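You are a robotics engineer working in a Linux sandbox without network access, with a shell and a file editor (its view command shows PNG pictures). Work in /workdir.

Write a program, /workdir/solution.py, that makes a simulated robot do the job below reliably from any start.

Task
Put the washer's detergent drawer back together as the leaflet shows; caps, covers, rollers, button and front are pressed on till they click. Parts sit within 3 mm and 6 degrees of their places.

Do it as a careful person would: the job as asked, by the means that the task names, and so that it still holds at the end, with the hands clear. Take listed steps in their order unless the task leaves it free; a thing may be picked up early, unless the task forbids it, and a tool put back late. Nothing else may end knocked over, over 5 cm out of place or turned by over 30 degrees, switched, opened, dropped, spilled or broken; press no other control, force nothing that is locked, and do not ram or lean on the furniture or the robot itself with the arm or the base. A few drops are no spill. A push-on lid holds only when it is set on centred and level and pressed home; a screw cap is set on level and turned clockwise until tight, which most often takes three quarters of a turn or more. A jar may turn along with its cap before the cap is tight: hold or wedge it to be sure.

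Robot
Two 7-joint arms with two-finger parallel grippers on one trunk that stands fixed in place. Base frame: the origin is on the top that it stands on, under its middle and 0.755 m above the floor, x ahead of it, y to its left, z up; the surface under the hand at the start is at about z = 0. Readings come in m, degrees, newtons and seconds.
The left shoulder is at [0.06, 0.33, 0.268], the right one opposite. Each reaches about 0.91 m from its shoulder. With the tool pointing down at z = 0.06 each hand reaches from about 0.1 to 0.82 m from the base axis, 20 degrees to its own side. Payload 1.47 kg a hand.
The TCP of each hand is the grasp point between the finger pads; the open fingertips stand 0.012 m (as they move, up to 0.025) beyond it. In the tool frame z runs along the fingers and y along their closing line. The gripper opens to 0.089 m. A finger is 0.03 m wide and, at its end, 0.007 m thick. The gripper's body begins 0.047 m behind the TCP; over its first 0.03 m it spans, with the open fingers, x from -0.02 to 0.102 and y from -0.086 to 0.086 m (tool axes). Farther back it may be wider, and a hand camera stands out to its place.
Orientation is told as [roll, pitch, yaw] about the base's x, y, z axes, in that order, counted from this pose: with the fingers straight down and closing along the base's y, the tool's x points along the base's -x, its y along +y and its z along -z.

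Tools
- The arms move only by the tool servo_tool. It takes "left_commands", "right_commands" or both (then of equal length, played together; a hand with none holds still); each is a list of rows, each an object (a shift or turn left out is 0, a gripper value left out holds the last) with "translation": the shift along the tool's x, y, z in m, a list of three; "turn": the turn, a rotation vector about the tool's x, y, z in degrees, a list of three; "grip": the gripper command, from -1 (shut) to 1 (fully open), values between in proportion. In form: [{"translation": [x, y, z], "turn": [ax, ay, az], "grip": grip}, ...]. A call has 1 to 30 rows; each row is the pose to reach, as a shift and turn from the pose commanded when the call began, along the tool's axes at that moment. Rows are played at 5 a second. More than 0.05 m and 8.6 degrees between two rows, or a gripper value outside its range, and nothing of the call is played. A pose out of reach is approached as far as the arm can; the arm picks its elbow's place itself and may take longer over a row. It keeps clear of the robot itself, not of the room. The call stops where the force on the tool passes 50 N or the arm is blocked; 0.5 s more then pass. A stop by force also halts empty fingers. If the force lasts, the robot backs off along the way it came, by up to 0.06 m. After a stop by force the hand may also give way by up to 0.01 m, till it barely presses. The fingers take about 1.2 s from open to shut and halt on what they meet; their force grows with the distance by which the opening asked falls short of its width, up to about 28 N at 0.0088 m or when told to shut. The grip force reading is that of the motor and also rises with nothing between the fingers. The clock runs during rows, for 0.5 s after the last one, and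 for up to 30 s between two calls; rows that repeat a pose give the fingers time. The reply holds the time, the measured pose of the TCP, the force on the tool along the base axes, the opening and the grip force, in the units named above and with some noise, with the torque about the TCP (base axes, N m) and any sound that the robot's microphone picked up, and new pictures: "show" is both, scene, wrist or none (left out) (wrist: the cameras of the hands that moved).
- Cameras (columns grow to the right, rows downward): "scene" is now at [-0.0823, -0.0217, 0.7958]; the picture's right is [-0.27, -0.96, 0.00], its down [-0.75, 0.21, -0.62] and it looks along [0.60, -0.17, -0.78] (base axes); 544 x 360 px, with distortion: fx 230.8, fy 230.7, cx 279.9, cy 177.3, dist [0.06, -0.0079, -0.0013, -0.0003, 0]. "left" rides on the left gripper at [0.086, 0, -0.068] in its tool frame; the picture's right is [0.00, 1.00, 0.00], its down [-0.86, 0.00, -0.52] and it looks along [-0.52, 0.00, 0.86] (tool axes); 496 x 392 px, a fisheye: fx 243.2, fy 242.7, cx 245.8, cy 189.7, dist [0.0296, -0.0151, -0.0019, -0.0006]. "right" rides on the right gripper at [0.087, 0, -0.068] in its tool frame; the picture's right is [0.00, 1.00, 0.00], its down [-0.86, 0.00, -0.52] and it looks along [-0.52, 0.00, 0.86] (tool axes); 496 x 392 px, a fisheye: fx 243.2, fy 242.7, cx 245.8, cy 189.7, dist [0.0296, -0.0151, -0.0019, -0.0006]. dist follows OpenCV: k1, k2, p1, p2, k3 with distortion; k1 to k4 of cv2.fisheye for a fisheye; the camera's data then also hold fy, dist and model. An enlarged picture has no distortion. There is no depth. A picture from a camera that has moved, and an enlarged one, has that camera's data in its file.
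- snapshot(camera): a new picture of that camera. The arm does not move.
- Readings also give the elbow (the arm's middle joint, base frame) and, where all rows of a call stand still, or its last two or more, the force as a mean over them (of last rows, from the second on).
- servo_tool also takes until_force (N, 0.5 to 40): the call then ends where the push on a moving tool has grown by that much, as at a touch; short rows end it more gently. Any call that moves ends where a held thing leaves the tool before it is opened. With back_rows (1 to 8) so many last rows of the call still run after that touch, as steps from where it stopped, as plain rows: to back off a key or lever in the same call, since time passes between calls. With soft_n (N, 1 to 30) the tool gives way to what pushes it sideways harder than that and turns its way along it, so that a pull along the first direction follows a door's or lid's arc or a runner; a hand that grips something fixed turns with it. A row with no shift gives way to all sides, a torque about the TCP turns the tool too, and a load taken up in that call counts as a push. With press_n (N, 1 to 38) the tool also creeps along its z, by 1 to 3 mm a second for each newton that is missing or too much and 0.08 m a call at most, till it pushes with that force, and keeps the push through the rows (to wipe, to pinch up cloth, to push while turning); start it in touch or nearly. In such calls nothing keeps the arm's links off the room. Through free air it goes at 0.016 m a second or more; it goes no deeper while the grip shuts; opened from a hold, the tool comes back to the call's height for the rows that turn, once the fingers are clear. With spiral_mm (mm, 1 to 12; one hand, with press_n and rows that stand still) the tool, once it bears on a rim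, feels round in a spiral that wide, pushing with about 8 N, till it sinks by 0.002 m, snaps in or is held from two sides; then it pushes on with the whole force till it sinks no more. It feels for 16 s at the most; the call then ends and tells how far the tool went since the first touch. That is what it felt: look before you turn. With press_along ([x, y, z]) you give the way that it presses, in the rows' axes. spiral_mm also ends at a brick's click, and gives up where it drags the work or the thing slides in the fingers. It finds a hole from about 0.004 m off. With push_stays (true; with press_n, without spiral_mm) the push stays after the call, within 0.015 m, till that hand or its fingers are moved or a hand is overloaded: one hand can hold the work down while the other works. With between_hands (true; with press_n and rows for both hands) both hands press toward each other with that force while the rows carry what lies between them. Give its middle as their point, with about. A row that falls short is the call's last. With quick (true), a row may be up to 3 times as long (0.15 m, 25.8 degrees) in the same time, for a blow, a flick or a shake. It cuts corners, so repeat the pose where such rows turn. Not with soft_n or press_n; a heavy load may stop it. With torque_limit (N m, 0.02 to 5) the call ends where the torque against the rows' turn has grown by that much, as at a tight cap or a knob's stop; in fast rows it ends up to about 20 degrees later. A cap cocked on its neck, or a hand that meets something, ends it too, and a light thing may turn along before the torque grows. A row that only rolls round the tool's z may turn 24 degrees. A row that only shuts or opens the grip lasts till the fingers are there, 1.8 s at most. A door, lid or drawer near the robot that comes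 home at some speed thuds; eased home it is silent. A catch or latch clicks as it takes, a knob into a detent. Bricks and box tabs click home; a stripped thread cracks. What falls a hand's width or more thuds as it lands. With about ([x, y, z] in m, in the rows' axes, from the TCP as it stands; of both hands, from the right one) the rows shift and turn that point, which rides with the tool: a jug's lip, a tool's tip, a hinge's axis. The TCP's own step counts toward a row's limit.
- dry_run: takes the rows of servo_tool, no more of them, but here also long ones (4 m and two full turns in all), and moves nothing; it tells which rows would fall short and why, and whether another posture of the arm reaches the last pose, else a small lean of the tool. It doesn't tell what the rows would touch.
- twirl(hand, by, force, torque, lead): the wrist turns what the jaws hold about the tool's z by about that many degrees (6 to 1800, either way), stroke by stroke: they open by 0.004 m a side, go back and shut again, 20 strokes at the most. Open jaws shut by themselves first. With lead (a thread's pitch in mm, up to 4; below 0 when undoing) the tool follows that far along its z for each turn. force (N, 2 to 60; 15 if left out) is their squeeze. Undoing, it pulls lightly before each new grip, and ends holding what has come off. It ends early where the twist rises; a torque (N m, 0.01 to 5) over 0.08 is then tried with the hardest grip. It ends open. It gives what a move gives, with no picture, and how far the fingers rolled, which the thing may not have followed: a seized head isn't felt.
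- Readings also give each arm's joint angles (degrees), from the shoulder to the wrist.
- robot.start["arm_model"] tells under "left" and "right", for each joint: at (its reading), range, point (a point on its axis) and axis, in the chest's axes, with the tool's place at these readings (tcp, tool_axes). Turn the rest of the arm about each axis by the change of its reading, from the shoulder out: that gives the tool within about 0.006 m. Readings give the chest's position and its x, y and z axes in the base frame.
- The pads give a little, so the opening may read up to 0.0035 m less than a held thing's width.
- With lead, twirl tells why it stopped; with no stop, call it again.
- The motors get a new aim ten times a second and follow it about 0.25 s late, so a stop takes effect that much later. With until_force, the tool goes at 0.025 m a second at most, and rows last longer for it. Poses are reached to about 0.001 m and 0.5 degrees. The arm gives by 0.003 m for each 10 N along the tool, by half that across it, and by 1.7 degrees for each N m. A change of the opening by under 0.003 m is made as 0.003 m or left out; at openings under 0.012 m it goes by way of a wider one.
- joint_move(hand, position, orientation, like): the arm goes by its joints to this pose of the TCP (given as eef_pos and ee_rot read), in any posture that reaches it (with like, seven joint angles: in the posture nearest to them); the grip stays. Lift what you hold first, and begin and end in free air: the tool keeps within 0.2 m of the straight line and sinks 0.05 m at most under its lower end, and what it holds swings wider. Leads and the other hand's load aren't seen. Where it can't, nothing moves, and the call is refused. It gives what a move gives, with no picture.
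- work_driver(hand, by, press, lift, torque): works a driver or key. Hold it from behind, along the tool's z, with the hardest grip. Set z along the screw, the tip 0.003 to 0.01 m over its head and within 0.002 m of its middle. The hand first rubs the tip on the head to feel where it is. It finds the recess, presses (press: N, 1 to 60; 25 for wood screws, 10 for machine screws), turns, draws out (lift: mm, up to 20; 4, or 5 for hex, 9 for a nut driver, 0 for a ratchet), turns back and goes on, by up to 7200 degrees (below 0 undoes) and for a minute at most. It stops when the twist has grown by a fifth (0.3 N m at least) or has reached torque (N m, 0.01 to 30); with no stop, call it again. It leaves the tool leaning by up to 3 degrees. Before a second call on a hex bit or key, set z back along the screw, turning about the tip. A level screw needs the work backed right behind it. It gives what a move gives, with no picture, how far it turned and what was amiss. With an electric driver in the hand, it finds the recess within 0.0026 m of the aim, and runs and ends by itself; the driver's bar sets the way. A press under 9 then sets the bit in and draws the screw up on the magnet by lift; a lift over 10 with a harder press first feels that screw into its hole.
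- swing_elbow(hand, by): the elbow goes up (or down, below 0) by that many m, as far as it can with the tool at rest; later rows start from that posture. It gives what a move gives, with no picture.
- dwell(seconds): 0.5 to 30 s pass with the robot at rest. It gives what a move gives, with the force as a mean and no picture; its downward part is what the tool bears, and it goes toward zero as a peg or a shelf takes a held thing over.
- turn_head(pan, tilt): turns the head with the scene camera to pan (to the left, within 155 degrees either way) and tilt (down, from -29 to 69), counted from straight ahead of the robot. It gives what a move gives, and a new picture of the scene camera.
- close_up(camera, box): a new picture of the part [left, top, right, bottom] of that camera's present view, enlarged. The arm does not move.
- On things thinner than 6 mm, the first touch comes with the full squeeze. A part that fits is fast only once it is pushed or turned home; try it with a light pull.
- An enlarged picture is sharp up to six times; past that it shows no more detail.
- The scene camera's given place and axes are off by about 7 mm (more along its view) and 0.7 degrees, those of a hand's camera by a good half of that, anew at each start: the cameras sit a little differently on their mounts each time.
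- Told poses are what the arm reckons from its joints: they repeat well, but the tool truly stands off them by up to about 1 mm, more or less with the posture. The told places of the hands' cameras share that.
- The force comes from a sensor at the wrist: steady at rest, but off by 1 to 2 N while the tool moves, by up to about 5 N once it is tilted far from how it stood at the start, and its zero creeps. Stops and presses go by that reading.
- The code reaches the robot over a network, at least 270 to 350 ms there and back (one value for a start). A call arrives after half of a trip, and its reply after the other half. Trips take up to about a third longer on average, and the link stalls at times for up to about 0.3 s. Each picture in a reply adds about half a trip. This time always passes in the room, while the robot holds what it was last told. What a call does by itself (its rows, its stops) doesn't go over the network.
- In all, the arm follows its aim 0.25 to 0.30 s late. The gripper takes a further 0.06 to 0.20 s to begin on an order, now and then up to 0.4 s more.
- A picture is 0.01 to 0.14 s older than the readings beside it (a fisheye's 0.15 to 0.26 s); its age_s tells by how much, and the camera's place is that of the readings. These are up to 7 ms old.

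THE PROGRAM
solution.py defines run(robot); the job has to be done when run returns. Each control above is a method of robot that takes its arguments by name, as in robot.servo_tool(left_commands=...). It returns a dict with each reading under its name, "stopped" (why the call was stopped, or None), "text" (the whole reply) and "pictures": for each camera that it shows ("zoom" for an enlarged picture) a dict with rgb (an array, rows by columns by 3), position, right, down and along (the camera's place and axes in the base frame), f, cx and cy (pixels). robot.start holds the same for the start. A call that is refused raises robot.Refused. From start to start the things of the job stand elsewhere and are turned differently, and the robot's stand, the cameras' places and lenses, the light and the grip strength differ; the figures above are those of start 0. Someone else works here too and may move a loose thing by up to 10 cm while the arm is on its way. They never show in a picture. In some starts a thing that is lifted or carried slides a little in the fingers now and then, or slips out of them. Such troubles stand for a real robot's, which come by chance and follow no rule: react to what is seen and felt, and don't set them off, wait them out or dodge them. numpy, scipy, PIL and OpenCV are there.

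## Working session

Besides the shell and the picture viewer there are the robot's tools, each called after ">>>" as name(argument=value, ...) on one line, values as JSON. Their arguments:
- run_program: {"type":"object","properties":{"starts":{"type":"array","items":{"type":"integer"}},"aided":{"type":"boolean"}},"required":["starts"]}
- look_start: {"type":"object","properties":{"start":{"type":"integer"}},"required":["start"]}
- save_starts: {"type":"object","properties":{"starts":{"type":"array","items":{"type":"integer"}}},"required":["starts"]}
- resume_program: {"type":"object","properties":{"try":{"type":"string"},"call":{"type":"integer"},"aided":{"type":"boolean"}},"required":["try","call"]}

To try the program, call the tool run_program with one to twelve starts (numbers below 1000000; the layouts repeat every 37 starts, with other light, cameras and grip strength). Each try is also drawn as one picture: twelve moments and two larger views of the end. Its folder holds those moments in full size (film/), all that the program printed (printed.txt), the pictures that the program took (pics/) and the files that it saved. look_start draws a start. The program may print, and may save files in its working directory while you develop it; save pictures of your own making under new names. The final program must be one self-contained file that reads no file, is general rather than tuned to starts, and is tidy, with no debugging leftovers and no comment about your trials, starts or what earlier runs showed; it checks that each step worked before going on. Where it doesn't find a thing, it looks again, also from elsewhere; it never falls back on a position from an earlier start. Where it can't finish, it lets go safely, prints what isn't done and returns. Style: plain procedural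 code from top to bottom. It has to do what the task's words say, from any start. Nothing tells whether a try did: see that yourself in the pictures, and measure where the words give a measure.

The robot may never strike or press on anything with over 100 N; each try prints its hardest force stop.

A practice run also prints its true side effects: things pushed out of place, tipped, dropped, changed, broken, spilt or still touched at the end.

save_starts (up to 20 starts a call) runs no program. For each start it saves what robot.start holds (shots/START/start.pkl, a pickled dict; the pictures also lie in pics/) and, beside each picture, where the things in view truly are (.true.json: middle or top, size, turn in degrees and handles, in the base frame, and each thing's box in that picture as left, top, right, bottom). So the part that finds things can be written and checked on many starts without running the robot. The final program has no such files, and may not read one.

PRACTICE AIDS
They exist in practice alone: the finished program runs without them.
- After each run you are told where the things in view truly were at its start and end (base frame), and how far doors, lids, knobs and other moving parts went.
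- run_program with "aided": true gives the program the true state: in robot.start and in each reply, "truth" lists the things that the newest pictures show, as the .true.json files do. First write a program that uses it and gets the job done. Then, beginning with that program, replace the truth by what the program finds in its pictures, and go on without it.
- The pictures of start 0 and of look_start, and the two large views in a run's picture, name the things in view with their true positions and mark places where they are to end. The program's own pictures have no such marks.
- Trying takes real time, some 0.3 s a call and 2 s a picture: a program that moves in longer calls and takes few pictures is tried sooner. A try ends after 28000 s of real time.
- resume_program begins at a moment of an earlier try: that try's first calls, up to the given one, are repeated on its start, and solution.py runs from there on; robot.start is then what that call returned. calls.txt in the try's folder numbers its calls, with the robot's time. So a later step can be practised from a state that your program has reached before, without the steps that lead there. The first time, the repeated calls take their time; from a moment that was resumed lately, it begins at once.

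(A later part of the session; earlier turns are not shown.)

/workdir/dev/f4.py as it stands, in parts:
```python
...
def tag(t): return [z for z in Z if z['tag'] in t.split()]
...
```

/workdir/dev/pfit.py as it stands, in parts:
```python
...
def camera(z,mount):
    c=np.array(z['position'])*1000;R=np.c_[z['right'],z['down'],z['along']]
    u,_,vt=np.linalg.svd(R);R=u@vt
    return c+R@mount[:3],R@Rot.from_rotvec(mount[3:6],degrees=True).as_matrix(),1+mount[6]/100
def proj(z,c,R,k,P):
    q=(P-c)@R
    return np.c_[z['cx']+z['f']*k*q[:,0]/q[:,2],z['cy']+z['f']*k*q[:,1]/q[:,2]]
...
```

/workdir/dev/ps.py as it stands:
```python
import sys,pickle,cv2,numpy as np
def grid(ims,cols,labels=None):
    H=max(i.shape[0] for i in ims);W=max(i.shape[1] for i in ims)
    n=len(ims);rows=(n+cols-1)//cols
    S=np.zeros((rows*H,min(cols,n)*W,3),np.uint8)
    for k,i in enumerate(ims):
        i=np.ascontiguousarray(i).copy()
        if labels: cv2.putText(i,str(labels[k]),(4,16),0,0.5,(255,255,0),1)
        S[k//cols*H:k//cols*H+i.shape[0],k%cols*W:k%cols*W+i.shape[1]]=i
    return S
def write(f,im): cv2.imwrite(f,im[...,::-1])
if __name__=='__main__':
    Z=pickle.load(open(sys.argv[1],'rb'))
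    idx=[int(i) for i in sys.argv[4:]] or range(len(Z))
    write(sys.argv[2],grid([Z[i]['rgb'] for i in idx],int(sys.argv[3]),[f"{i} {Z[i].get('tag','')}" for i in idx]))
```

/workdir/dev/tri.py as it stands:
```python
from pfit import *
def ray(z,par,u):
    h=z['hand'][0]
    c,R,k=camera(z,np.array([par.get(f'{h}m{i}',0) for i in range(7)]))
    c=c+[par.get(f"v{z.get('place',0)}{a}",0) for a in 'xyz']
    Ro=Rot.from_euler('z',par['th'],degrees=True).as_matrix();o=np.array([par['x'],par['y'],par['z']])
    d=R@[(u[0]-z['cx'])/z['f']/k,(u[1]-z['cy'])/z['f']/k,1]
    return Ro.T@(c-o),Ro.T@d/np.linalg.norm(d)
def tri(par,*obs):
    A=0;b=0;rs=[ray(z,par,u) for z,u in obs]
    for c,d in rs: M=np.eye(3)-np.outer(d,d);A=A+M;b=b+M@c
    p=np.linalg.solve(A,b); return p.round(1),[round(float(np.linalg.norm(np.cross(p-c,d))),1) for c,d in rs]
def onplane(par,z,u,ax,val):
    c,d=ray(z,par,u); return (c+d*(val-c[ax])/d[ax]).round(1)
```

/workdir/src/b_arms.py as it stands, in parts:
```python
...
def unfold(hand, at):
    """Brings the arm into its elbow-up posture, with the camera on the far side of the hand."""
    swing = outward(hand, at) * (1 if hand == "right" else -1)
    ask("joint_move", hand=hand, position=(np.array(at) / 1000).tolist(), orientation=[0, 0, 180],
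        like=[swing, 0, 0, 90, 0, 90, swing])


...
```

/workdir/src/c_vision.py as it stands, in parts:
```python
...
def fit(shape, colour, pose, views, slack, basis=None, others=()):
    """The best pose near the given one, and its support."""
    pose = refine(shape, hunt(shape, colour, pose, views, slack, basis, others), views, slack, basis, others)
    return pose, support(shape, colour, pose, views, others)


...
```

```bash
cd /workdir/runs; cat 012_start10/log.txt | cut -c1-190; head -14 012_start4/log.txt | cut -c1-150
```

```text
5 11 drawer 0.79
13 30 calibrated 0.85 [-1.3 -3.0 -2.5 -0.2 -0.1 0.1] [1.15 0.99 0.86]
15 34 front 0.74 off [2.5, 0.6, 0.0] yaw 0.3 tilt 0
15 34 red divider 0.84 off [1.4, 0.1, 0.0] yaw 0.0 tilt 0
15 34 grey divider 0.81 off [2.0, 0.6, 0.0] yaw 0.5 tilt 0
15 34 teal divider 0.83 off [2.4, 0.9, 0.0] yaw 0.6 tilt 0
15 34 left roller 0.93 off [1.4, 0.5, 0.0] yaw 3.0 tilt 0
15 34 right roller 0.85 off [1.4, 0.5, 0.0] yaw 3.0 tilt 0
15 34  <d1>
17 45 blue cup 0.89 off [0.4, 0.7, 0.0] yaw 0.3 tilt 0
17 45 yellow cup 0.94 off [0.6, 0.6, 0.0] yaw 0.1 tilt 0
17 45 blue cover 0.85 off [0.4, 0.7, 0.0] yaw -0.2 tilt 0
17 45 yellow cover 0.79 off [0.8, 0.6, 0.0] yaw -0.0 tilt 0
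17 45 blue cap 0.87 off [-0.0, 0.7, 0.0] yaw 0.0 tilt 0
17 45 yellow cap 0.94 off [-0.0, 1.0, 0.0] yaw 0.0 tilt 0
17 45 button 0.59 off [0.5, 1.0, 0.0] yaw 0.0 tilt 0
17 45  <d2>
17 45 red divider grip 1.4 [ 504. -418.   71.    0.   -0.    0.   87.] 20.0 3.0
19 56 red divider seen 0.96 [-0.3 0.4 0.0 -0.3 0.2 0.5] <d3>
21 61 red divider down [0.5 -0.7 0.3 -0.0 -0.1 -0.0] F[-0.1, 0.0, -0.1] w88.7/14.8 
22 63 red divider gripped F[-2.3, 0.2, 0.1] w88.7/2.9 
24 68 red divider carried F[-0.1, 0.2, -0.1] w88.7/2.9 
26 68 drawer 0.88 [0.0 0.2 -0.2 0.2 -0.1 -0.1]
26 68 red divider in hand 0.88 [-0.8 -0.6 0.8 -0.4 0.9 -0.5] <d4>
26 68  <d5>
27 71 red divider above [0.1 -0.5 -0.1 -0.1 0.1 0.0]
28 75 red divider in [-0.4 -0.0 -0.8 -0.1 0.2 0.0] F[-1.5, 0.0, 4.9] w88.7/2.9 
32 81 red divider after 0.98 [0.4 0.0 0.6 -0.3 -0.3 -0.9] <d6>
32 81 grey divider grip 1.4 [ 501. -492.   71.    0.   -0.    0.   87.] 20.0 9.0
34 84 grey divider seen 0.9 [-0.0 0.2 -0.1 0.1 -0.0 -0.3] <d7>
36 89 grey divider down [-0.2 -0.4 0.1 0.1 -0.2 -0.1] F[0.2, 0.1, -0.1] w88.7/15.2 
37 91 grey divider gripped F[-1.4, 0.2, 0.0] w88.7/2.9 
39 96 grey divider carried F[0.2, 0.0, 0.0] w88.7/2.9 
41 96 drawer 0.84 [0.1 -0.4 0.2 -0.1 -0.0 -0.0]
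41 96 grey divider in hand 0.82 [-2.2 -0.5 0.6 -0.1 -3.4 -0.1] <d8>
41 96  <d9>
42 99 grey divider above [0.1 0.1 -0.8 0.3 -0.1 -0.1]
43 101 grey divider in [1.9 -0.5 -36.8 0.2 -0.1 -0.1] F[0.3, 0.3, 0.6] w88.7/2.9 stopped in row 5 (right hand): UF
47 107 grey divider after 0.89 [-0.2 -0.4 -0.1 1.0 0.1 0.1] <d10>
47 107 teal divider grip 1.4 [ 497. -572.   71.    0.   -0.    0.   88.] 20.0 9.0
49 111 teal divider seen 0.91 [-0.2 0.5 0.1 0.3 -0.1 -0.5] <d11>
51 115 teal divider down [-0.4 -0.3 -0.1 0.1 -0.3 0.0] F[0.1, 0.0, 0.2] w88.7/14.8 
52 117 teal divider gripped F[-1.1, 0.2, 0.1] w88.7/2.9 
54 124 teal divider carried F[0.2, 0.1, 0.1] w88.7/2.9 
56 124 drawer 0.9 [0.1 -0.3 0.1 -0.1 0.0 0.0]
56 124 teal divider in hand 0.84 [-1.9 -0.4 0.8 -0.3 -3.5 0.0] <d12>
56 124  <d13>
57 127 teal divider above [0.1 0.3 0.0 0.2 0.1 0.2]
58 129 teal divider in [2.0 -1.0 -36.3 0.2 0.1 0.2] F[-0.2, -0.1, 0.8] w88.7/2.9 stopped in row 6 (right hand): UF
62 134 teal divider after 0.74 [1.3 -0.0 -0.3 -0.7 -0.2 0.4] <d14>
62 134 blue cup grip 0.5 [475.  84.  70.   0.  -0.   0. 180.] 11.2 2.8
64 138 blue cup seen 0.94 [-0.5 -0.3 -0.3 0.1 0.2 -0.2] <d15>
66 143 blue cup down [0.4 0.2 0.6 0.0 0.2 -0.3] F[0.1, 0.0, 0.3] w88.7/54.7 
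67 145 blue cup gripped F[0.4, 0.1, 0.3] w88.7/42.8 
69 150 blue cup carried F[0.5, -0.1, 0.0] w88.7/42.8 
71 150 drawer 0.85 [0.5 -0.1 -0.0 -0.0 0.2 0.0]
71 150 blue cup in hand 0.91 [-0.0 0.9 -0.3 0.2 -0.4 0.0] <d16>
71 150  <d17>
72 153 blue cup above [0.7 -0.3 -0.5 -0.0 -0.0 -0.1]
73 155 blue cup in [0.7 0.3 -38.9 -0.1 0.1 -0.1] F[0.6, 0.1, 0.9] w88.7/42.8 stopped in row 5 (right hand): UF
77 160 blue cup after 0.1 [-0.2 1.3 2.0 -0.2 0.2 1.3] <d18>
77 160 yellow cup grip 0.5 [476.  11.  70.   0.  -0.   0. 180.] 20.0 2.8
79 163 yellow cup seen 0.96 [-0.5 -0.3 -0.6 0.1 0.3 -0.1] <d19>
81 168 yellow cup down [0.4 0.1 0.5 0.0 0.0 -0.2] F[0.4, -0.1, 0.1] w88.7/54.7 
82 170 yellow cup gripped F[-0.2, -0.5, 0.9] w88.7/42.4 
84 176 yellow cup carried F[-0.3, -0.7, 17.6] w88.7/42.4 
86 176 drawer 0.04 [-3.9 1.2 0.1 0.0 0.0 -1.0]
86 176 yellow cup in hand 0.91 [0.3 0.6 -2.7 -0.1 1.4 0.0] <d20>
86 176  <d21>
87 179 yellow cup above [8.5 3.4 -15.1 -0.6 2.3 0.2]
88 181 yellow cup in [7.1 3.5 -56.1 -0.6 2.2 0.2] F[0.2, -0.2, -0.5] w88.7/42.4 stopped in row 3 (right hand): UF
92 186 yellow cup after 0.03 [0.3 0.4 -0.9 0.6 -0.2 -0.6] <d22>
92 186 blue cap grip 0.3 [437. 158.  72.   0.  -0.   0. 195.] 20.0 3.5
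94 191 blue cap seen 0.95 [0.5 -0.4 0.6 0.2 0.1 -0.0] <d23>
96 195 blue cap down [0.2 -0.1 0.1 0.1 0.0 0.1] F[0.0, 0.1, 0.1] w88.7/29.6 
97 197 blue cap gripped F[0.3, 0.2, 0.2] w88.7/17.7 
99 203 blue cap carried F[0.1, 0.0, -0.1] w88.7/17.7 
101 203 drawer 0.11 [-0.8 1.7 0.0 0.1 -0.0 -0.9]
101 203 blue cup 0.01 [0.4 0.4 -0.1 -0.0 -0.0 0.2]
101 203 blue cap in hand 0.9 [0.2 0.7 -0.2 0.8 0.0 -0.1] <d24>
101 203  <d25>
102 206 blue cap above [-0.7 -0.0 -0.1 -0.0 0.2 -0.2]
103 210 blue cap in [0.2 -0.1 -11.0 0.2 -0.2 0.2] F[0.0, 0.1, 0.0] w88.7/17.7 
107 218 blue cap touch [-0.1 0.3 2.8 0.0 0.0 -0.3] F[0.0, 0.2, 0.0] w88.7/0.0 
108 220 blue cap press 15 [3.1 0.3 4.8 -0.1 0.3 -0.3] F[-3.5, -0.7, 17.5] w88.7/0.0 
109 221 blue cap press 27 [5.9 0.2 4.8 -0.1 0.8 -0.3] F[-3.7, -1.0, 27.3] w88.7/0.0 
110 223 blue cap press 38 [9.9 0.1 4.2 -0.2 1.3 -0.1] F[-3.0, -1.5, 36.5] w88.7/0.0 
113 227 blue cap touch [-0.7 0.3 5.3 0.1 -0.1 0.4] F[1.3, 0.3, 5.4] w88.7/0.0 
116 231 blue cap after 0.96 [1.2 -3.6 -4.1 -0.1 0.3 -0.3] <d26>
116 231 yellow cap grip 0.3 [493. 158.  72.   0.  -0.   0. 195.] 20.0 3.5
118 236 yellow cap seen 0.95 [0.6 -0.2 0.7 0.1 0.1 -0.0] <d27>
120 240 yellow cap down [0.8 0.1 0.1 -0.3 -0.1 -0.0] F[-0.1, -0.1, 0.3] w88.7/30.0 
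121 242 yellow cap gripped F[0.1, -0.3, 0.5] w88.7/18.1 
123 249 yellow cap carried F[0.0, 0.0, 0.0] w88.7/17.7 
125 249 drawer 0.16 [-0.3 -2.9 0.3 -0.0 0.0 -0.6]
125 249 yellow cup 0.03 [0.0 -0.0 -0.0 0.0 -0.0 -0.1]
125 249 yellow cap in hand 0.95 [-0.1 1.4 -0.3 0.9 0.1 0.3] <d28>
125 249  <d29>
126 252 yellow cap above [-0.2 0.2 -0.3 0.1 0.3 -0.4]
127 256 yellow cap in [0.2 0.2 -10.9 0.1 0.2 0.1] F[0.1, 0.0, 0.3] w88.7/17.7 
131 264 yellow cap touch [-0.1 -0.3 1.7 -0.1 -0.2 0.1] F[0.0, 0.1, 1.2] w88.7/0.0 stopped in row 11 (right hand): UF
132 266 yellow cap press 15 [2.4 0.1 1.1 -0.2 0.1 0.1] F[-3.1, -0.3, 15.3] w88.7/0.0 
133 267 yellow cap press 27 [5.9 0.6 0.8 -0.3 0.6 0.1] F[-3.8, -0.2, 26.6] w88.7/0.0 
134 269 yellow cap press 38 [9.9 0.8 0.4 -0.5 1.2 0.1] F[-2.9, 0.2, 36.8] w88.7/0.0 
137 273 yellow cap touch [-0.7 -0.3 1.5 -0.1 -0.0 0.0] F[0.2, 0.2, 0.9] w88.7/0.0 stopped in row 3 (right hand): UF
140 277 yellow cap after 0.88 [2.5 -1.6 -0.1 0.2 -0.9 0.5] <d30>
140 277 blue cover grip 0.5 [578.  88.  40.   0.  -0.   0. 180.] 20.0 7.0
142 281 blue cover seen 0.94 [-1.1 -0.1 -1.0 0.5 1.1 0.3] <d31>
144 286 blue cover down [-0.1 -0.1 -1.3 0.0 0.1 -0.1] F[-0.6, 0.1, 3.1] w88.7/15.6 
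145 288 blue cover gripped F[-0.5, 0.0, 3.2] w88.7/4.0 
147 294 blue cover carried F[0.3, 0.1, 0.1] w88.7/4.0 
149 294 drawer 0.06 [-1.2 -0.8 0.1 0.0 0.0 0.2]
149 294 blue cup 0.0 [-0.6 0.0 0.1 -0.0 -0.0 -0.3]
149 294 blue cover in hand 0.85 [0.5 0.6 -1.2 0.4 -0.9 -0.2] <d32>
149 294  <d33>
150 297 blue cover above [0.7 0.2 -0.3 0.3 0.1 -0.1]
151 299 blue cover in [0.3 -0.1 1.7 -0.1 -0.1 -0.1] F[0.1, -0.2, 0.3] w88.7/4.0 
155 306 blue cover touch [-0.0 -0.1 3.0 0.1 -0.1 -0.1] F[-0.1, 0.0, 0.5] w88.7/0.0 
156 308 blue cover press 15 [0.4 -0.0 21.1 0.1 -0.1 -0.1] F[0.0, 0.1, 0.3] w88.7/0.0 
157 309 blue cover press 27 [0.1 -0.5 39.1 0.1 -0.2 -0.1] F[0.0, -0.1, 0.4] w88.7/0.0 
158 311 blue cover press 38 [1.9 -1.4 48.7 0.0 0.0 -0.1] F[-3.2, 0.2, 13.8] w88.7/0.0 
161 316 blue cover touch [0.6 0.0 1.9 -0.2 0.3 0.4] F[0.2, 0.0, 0.4] w88.7/0.0 
164 320 blue cover after 0.26 [0.7 -0.1 -4.6 -0.7 -0.2 -1.6] <d34>
164 320 yellow cover grip 0.4 [579.  15.  40.   0.  -0.   0. 180.] 20.0 7.0
166 323 yellow cover seen 0.98 [-1.3 -0.2 -0.9 0.2 0.9 0.1] <d35>
168 328 yellow cover down [0.2 -0.2 -1.1 -0.1 0.1 0.0] F[0.8, -0.7, 2.3] w88.7/16.3 
169 330 yellow cover gripped F[-1.7, 0.0, 3.0] w88.7/4.0 
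171 336 yellow cover carried F[-0.2, 1.2, 1.7] w88.7/4.0 
173 336 drawer 0.01 [-0.6 -0.2 -0.0 0.0 -0.0 -0.2]
173 336 yellow cup 0.0 [-0.0 -0.1 0.0 0.0 -0.0 -0.1]
173 336 yellow cover in hand 0.82 [-0.2 0.3 -0.2 0.3 -1.3 -0.1] <d36>
173 336  <d37>
174 339 yellow cover above [1.1 -2.6 -1.7 -0.2 -0.0 -0.1]
175 341 yellow cover in [-0.4 1.1 2.4 0.3 0.3 -0.3] F[-0.9, 3.8, 3.3] w88.7/4.0 
179 349 yellow cover touch [0.2 -0.2 3.0 0.2 0.1 -0.2] F[-0.1, -0.2, 0.4] w88.7/0.0 
180 351 yellow cover press 15 [0.5 -0.4 21.2 0.2 0.1 -0.2] F[-0.1, 0.1, 0.5] w88.7/0.0 
181 352 yellow cover press 27 [0.7 -0.6 37.9 0.1 0.3 -0.1] F[0.1, -0.3, 2.3] w88.7/0.0 
182 354 yellow cover press 38 [5.8 1.2 39.9 -1.5 1.9 0.3] F[-6.1, -1.0, 24.7] w88.7/0.0 
185 359 yellow cover touch [0.3 -0.1 3.5 0.1 -0.2 0.1] F[-0.1, 0.1, 0.4] w88.7/0.0 
188 363 yellow cover after 0.18 [0.6 1.0 -1.4 -1.1 0.3 -0.2] <d38>
188 363 button grip 2.3 [568. 165.  43.   3. -10.   0. 195.] 20.0 2.2
190 368 button seen 0.86 [0.1 -0.6 0.4 -0.0 -0.0 -0.0] <d39>
192 372 button down [-0.1 0.5 -0.1 -0.1 -0.1 0.1] F[0.1, 0.0, 0.5] w88.7/41.6 
193 374 button gripped F[0.3, 0.1, 1.0] w88.7/29.3 
195 381 button carried F[0.1, 0.3, 0.6] w88.7/29.3 
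197 381 drawer 0.03 [-1.1 -0.9 0.1 -0.0 -0.0 1.1]
197 381 button in hand 0.54 [0.3 1.7 -0.3 0.2 -0.1 0.3] <d40>
197 381  <d41>
198 384 button above [0.2 -0.5 0.3 -0.0 -0.2 -0.2]
199 386 button in [0.1 0.5 1.0 0.2 0.0 0.4] F[0.2, -0.3, 0.3] w88.7/29.3 
203 394 button touch [-0.8 -0.2 2.8 0.0 0.2 -0.2] F[0.2, -0.1, 0.4] w88.7/0.0 
204 396 button press 15 [-0.0 -0.3 20.6 0.0 0.2 -0.2] F[0.2, -0.1, 0.5] w88.7/0.0 
205 397 button press 27 [-0.6 -0.7 39.1 0.0 0.2 -0.2] F[0.1, 0.1, 0.4] w88.7/0.0 
206 399 button press 38 [0.0 -0.4 56.7 0.0 0.2 -0.1] F[0.1, -0.2, 0.3] w88.7/0.0 
209 404 button touch [0.4 -0.0 2.8 -0.0 0.1 0.3] F[0.0, -0.2, 0.8] w88.7/0.0 
212 408 button after 0.0 [-0.0 -0.1 1.0 0.1 -0.0 -0.0] <d42>
212 408 left roller grip 2.0 [ 565. -440.   32.    0.   -0.    0.  195.] 18.5 1.8
214 414 left roller seen 0.0 [-1.8 -1.5 0.0 -0.1 -0.0 -0.0] <d43>
214 414 right roller grip 2.0 [ 562. -504.   32.    0.   -0.    0.  195.] 17.6 1.8
216 420 right roller seen 0.91 [-0.9 7.9 0.2 -0.1 -0.1 0.0] <d44>
218 424 right roller down [0.2 -0.3 0.4 0.0 0.0 -0.1] F[0.0, -0.2, 0.6] w88.7/35.5 
219 426 right roller gripped F[0.0, -0.1, 0.4] w88.7/23.9 
221 432 right roller carried F[-0.1, -0.1, 0.4] w88.7/23.9 
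223 432 drawer 0.02 [0.4 -1.8 0.1 -0.0 0.0 -1.1]
223 432 right roller in hand 0.87 [0.2 0.5 -0.2 -0.2 0.2 -0.0] <d45>
223 432  <d46>
224 435 right roller above [0.7 -0.3 0.3 -0.3 0.1 0.1]
225 438 right roller in [-1.0 -0.1 1.4 -0.0 -0.3 0.1] F[-0.1, 0.0, 0.7] w88.7/23.9 
229 445 right roller touch [-0.0 0.1 2.9 -0.1 -0.0 0.1] F[0.1, 0.2, 0.5] w88.7/10.8 
230 447 right roller press 15 [0.2 0.1 21.0 -0.1 -0.0 0.1] F[0.2, -0.2, 0.4] w88.7/10.8 
231 448 right roller press 27 [2.0 0.6 24.4 0.2 0.4 -0.0] F[-9.1, -0.7, 28.5] w88.7/11.2 
232 450 right roller press 38 [2.6 0.6 24.4 0.3 0.5 -0.1] F[-13.1, -1.2, 38.5] w88.7/11.6 
235 455 right roller touch [1.0 -0.4 2.5 -0.1 0.3 0.4] F[0.2, 0.0, 0.4] w88.7/10.8 
238 458 right roller after 0.04 [0.4 -0.0 -1.9 -0.4 -0.1 0.4] <d47>
238 458 front grip 3.0 [ 434. -494.   76.    0.   -0.    0.  267.] 20.0 8.2
240 462 front seen 0.8 [2.7 -2.4 -0.9 0.3 1.2 -9.4] <d48>
242 467 front down [0.3 -0.1 0.3 -0.4 -0.0 0.4] F[0.1, -0.3, 0.3] w88.7/34.0 
243 469 front gripped F[0.2, 0.1, 0.7] w88.7/22.0 
245 477 front carried F[0.1, -0.1, -0.5] w88.7/22.0 
247 477 drawer 0.02 [1.4 0.3 0.1 -0.0 0.0 -0.7]
247 477 front in hand 0.65 [-0.4 -1.1 -0.2 -0.2 0.2 0.4] <d49>
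247 477  <d50>
248 480 front above [0.6 0.1 0.0 -0.1 0.2 -0.0]
249 484 front in [-0.4 -0.3 1.1 0.1 -0.2 0.5] F[0.1, -0.1, -0.4] w88.7/22.0 
253 492 front touch [0.2 0.5 3.3 0.0 0.2 -0.0] F[0.3, -0.3, 0.7] w88.7/0.0 
254 493 front press 15 [0.4 -3.1 4.0 0.7 0.1 -0.0] F[-1.9, -0.7, 15.1] w88.7/0.0 
255 495 front press 27 [0.5 -6.4 3.7 1.3 0.1 -0.0] F[-2.5, -0.4, 26.1] w88.7/0.0 
256 496 front press 38 [0.5 -10.6 3.5 2.1 0.1 -0.0] F[-1.2, -0.7, 36.1] w88.7/0.0 
259 501 front touch [0.5 0.5 4.5 0.0 0.0 -0.0] F[3.2, -0.7, 12.7] w88.7/0.0 
262 504 front after 0.7 [-0.2 0.2 -5.9 -0.2 -0.1 -0.6] <d51>
6 12 drawer 0.65
14 30 calibrated 0.79 [4.7 4.2 11.5 0.7 -0.2 -0.2] [1.14 1.   0.86]
16 34 front 0.92 off [1.6, 0.8, 0.0] yaw -0.2 tilt 0
16 34 red divider 0.92 off [1.6, -0.4, 0.0] yaw 0.3 tilt 0
16 34 grey divider 0.83 off [-250.3, 108.7, 0.0] yaw -90.0 tilt 0
16 34 teal divider 0.75 off [0.8, 0.0, 0.0] yaw 0.2 tilt 0
16 34 left roller 0.86 off [1.1, 0.4, 0.0] yaw 4.0 tilt 0
16 34 right roller 0.84 off [0.8, 0.5, 0.0] yaw 4.0 tilt 0
16 34  <d1>
18 45 blue cup 0.69 off [1.4, -0.3, 0.0] yaw 0.4 tilt 0
18 45 yellow cup 0.83 off [1.7, 0.3, 0.0] yaw -0.2 tilt 0
18 45 blue cover 0.83 off [1.3, -0.1, 0.0] yaw -0.0 tilt 0
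18 45 yellow cover 0.7 off [1.6, 0.1, 0.0] yaw -0.1 tilt 0
18 45 blue cap 0.82 off [1.5, -0.3, 0.0] yaw 0.0 tilt 0
```

View /workdir/runs/012_start10/film.png

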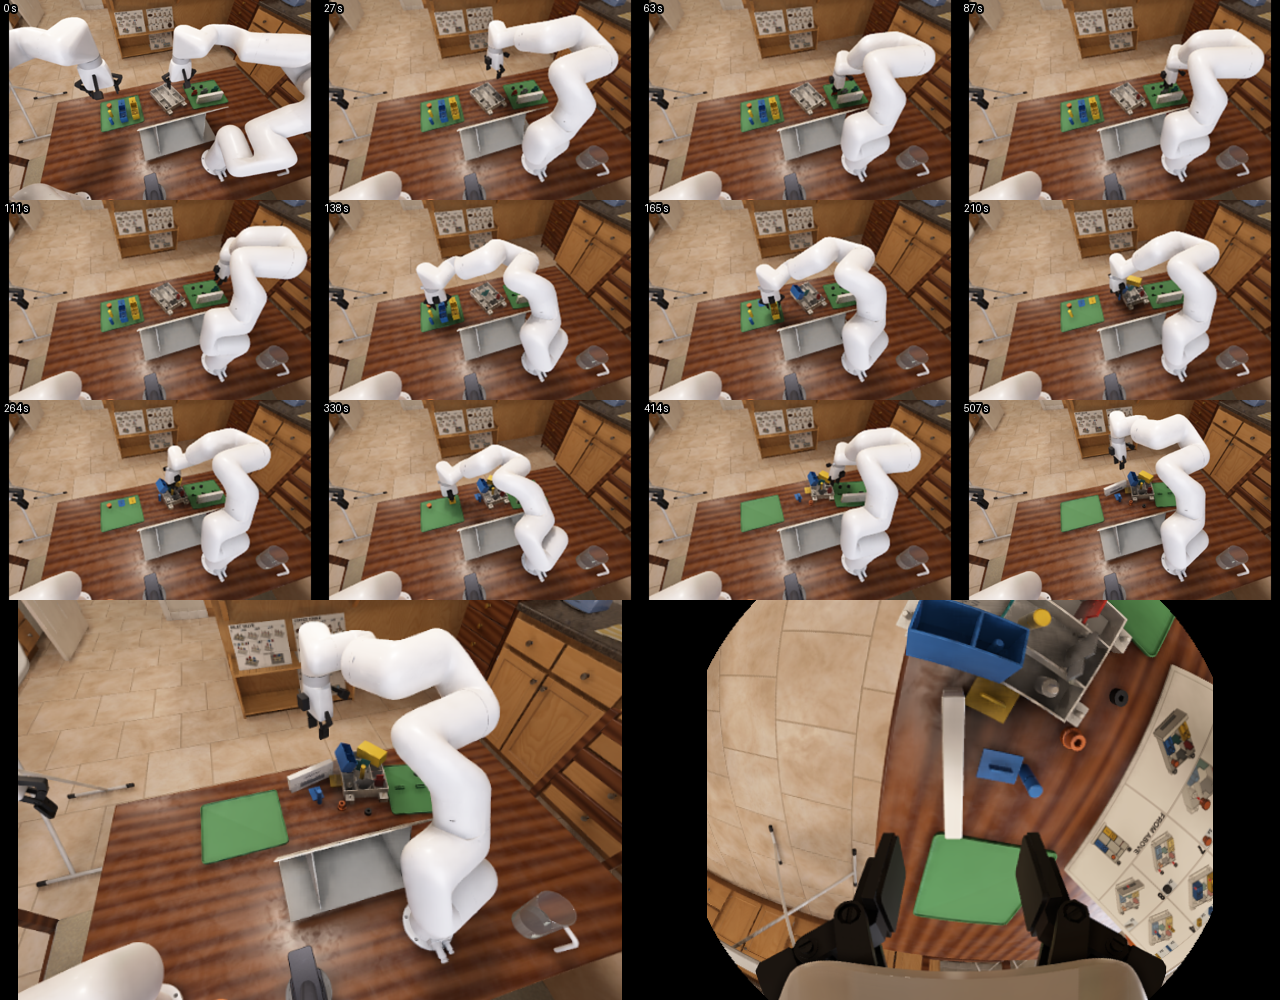

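```bash
cd /workdir/dev; cat > ds.py <<'EOF'
import sys,cv2
from ps import *
ims=[];lab=[]
for a in sys.argv[2:]:
    d,*idx=a.split(':')
    for i in idx: ims.append(cv2.imread(f'../runs/{d}/d{int(i):03d}.png')[...,::-1]);lab.append(f'{d[-4:]} d{i}')
write('a.png',grid(ims,int(sys.argv[1]),lab))
EOF
python3 ds.py 4 012_start10:3:4:5:9:10:16:17:25:33:41:46:50
```

```text
(no output)
```

View /workdir/dev/a.png

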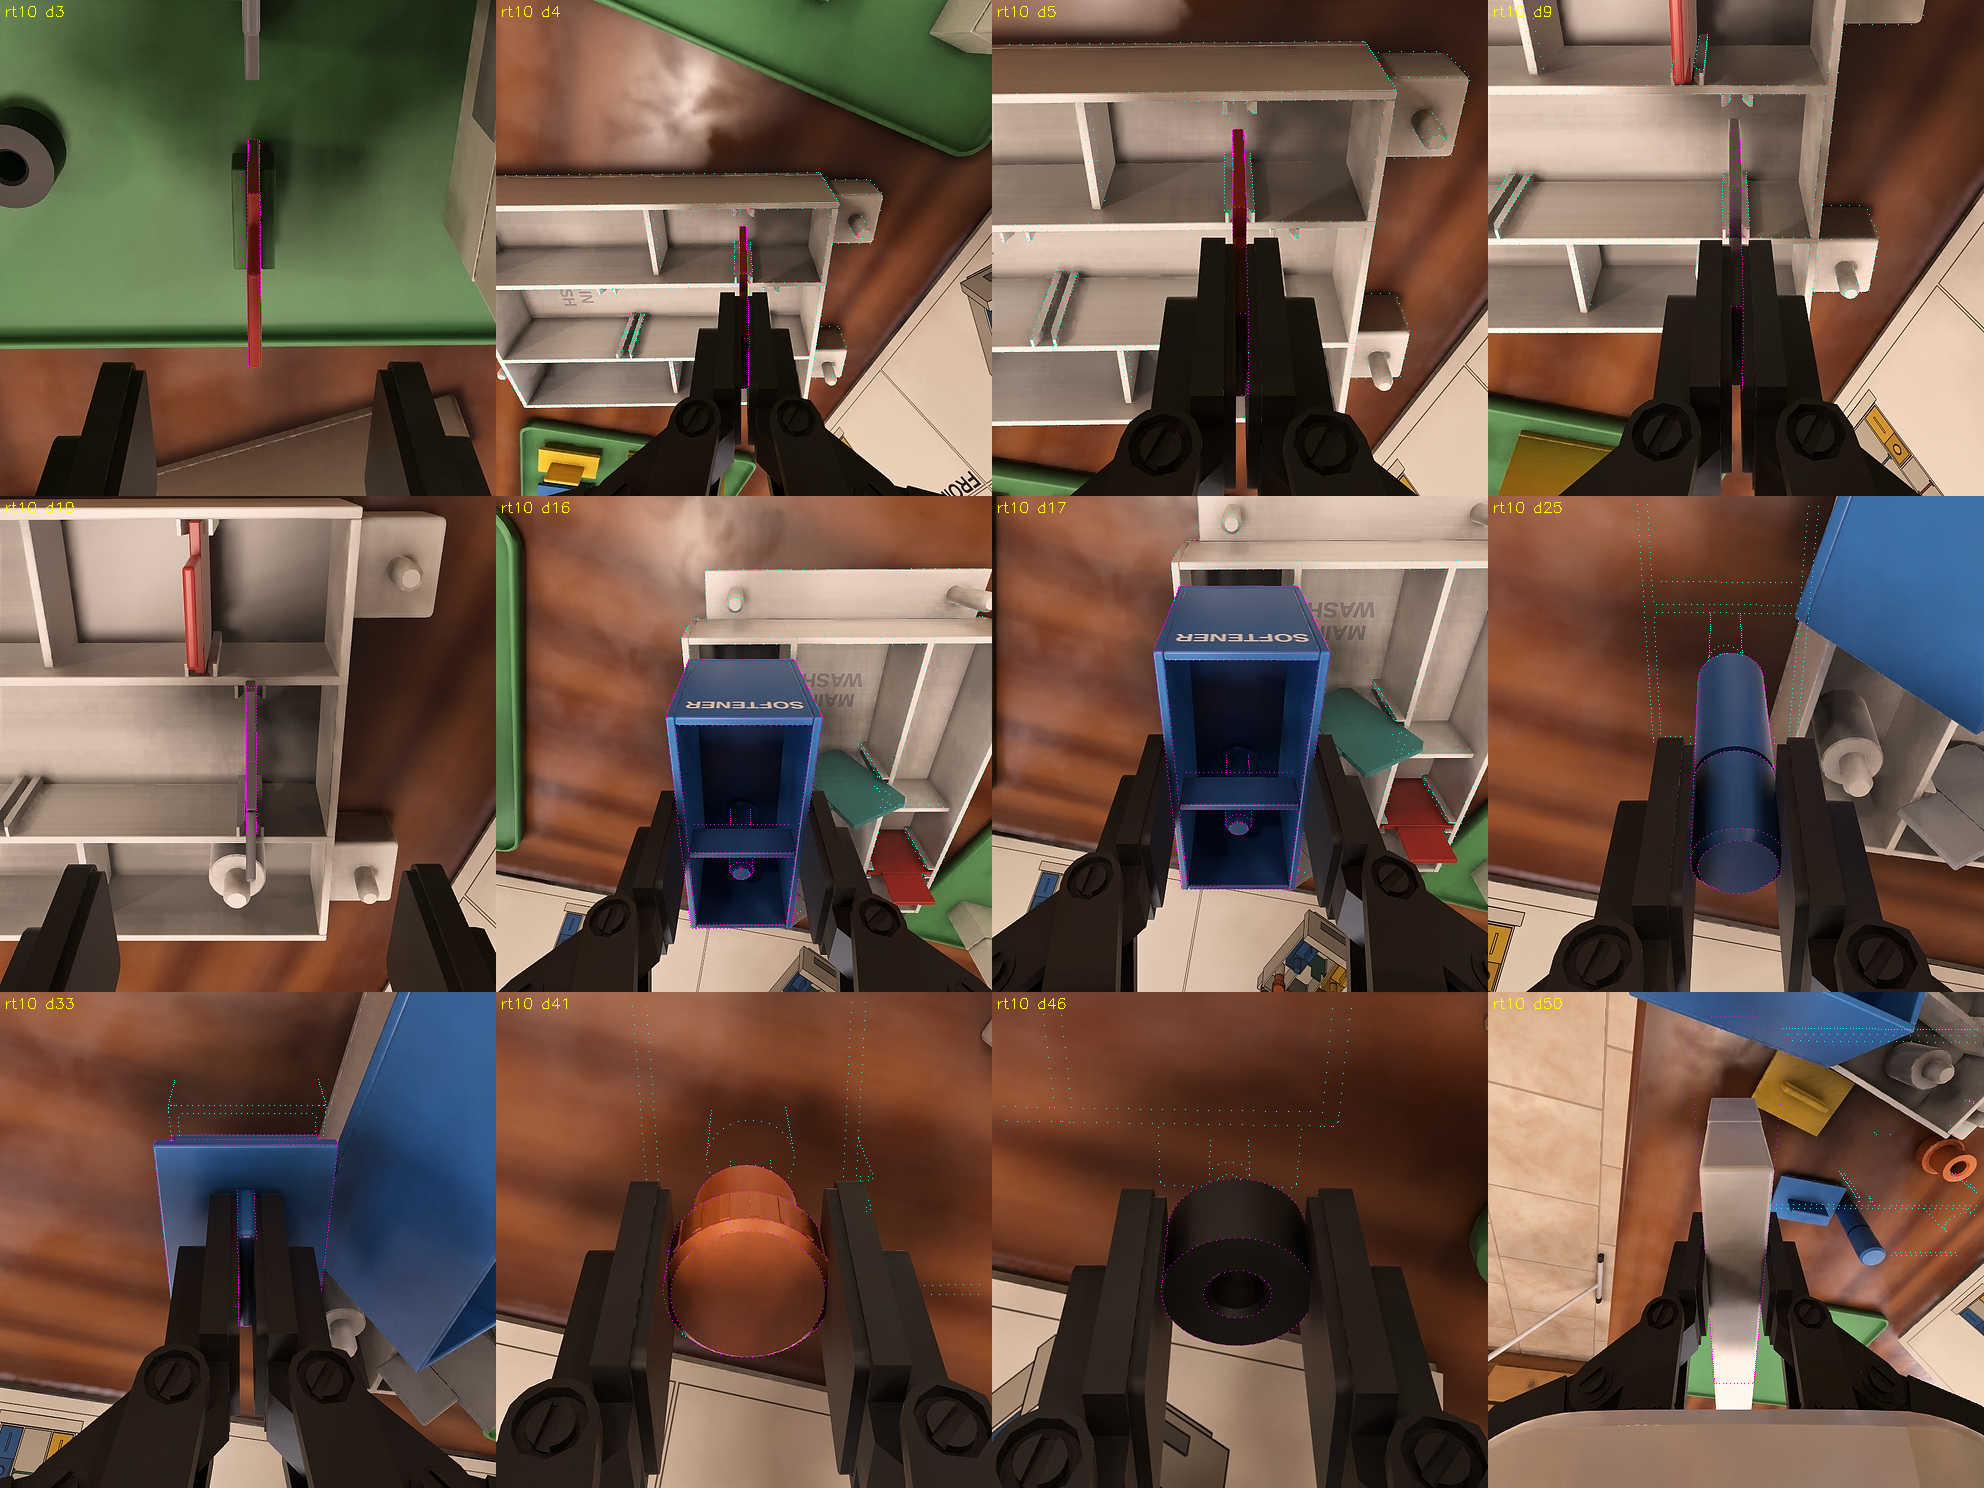

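```bash
cd /workdir/dev; cat > t4.py <<'EOF'
from f4 import *
def rectify(z,par,o,a,b,ra,rb,s=10):
    c,R,k=camera(z,np.array([par.get(f'{z["hand"][0]}m{i}',0) for i in range(7)]))
    Ro=Rot.from_euler('xyz',[par.get('rx',0),par.get('ry',0),par['th']],degrees=True).as_matrix();O=np.array([par['x'],par['y'],par['z']])
    A,B=np.meshgrid(np.arange(ra[0],ra[1],1/s),np.arange(rb[1],rb[0],-1/s))
    P=(np.array(o)+A[...,None]*a+B[...,None]*b).reshape(-1,3)@Ro.T+O
    U=proj(z,c,R,k,P).reshape(A.shape+(2,)).astype(np.float32)
    im=cv2.remap(z['rgb'],U[...,0],U[...,1],cv2.INTER_CUBIC);im=np.clip(im*1.5,0,255).astype(np.uint8)
    for v in range(int(np.ceil(rb[0]/5))*5,rb[1],5):
        y=int((rb[1]-v)*s);im[y-1:y,::6]=255;cv2.putText(im,str(v),(2,y),0,.4,(255,255,0))
    for v in range(int(np.ceil(ra[0]/5))*5,ra[1],5):
        x=int((v-ra[0])*s);im[::6,x:x+1]=255;cv2.putText(im,str(v),(x,12),0,.35,(255,255,0))
    return im
ims=[];E=np.eye(3)
for n,x,y,w in[('gate',513,-534,27.15),('div',514,-379,21.15)]:
    par=dict(M,x=x,y=y,z=5,th=0,t=1.5,w=w,h=38,tw=12.7,H=60,o=6,hw=16,hh=12)
    par=fit(tag(n),plate,par,['x','y','th','rx','ry'],widths=(14,8,4,3),verbose=False)
    z=max(tag(n),key=lambda z:z['position'][0]);ims.append(rectify(z,par,(1.5,0,0),E[1],E[2],(-32,32),(-3,63)))
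write('a.png',grid(ims,2))
EOF
python3 t4.py
```

```text
(no output)
```

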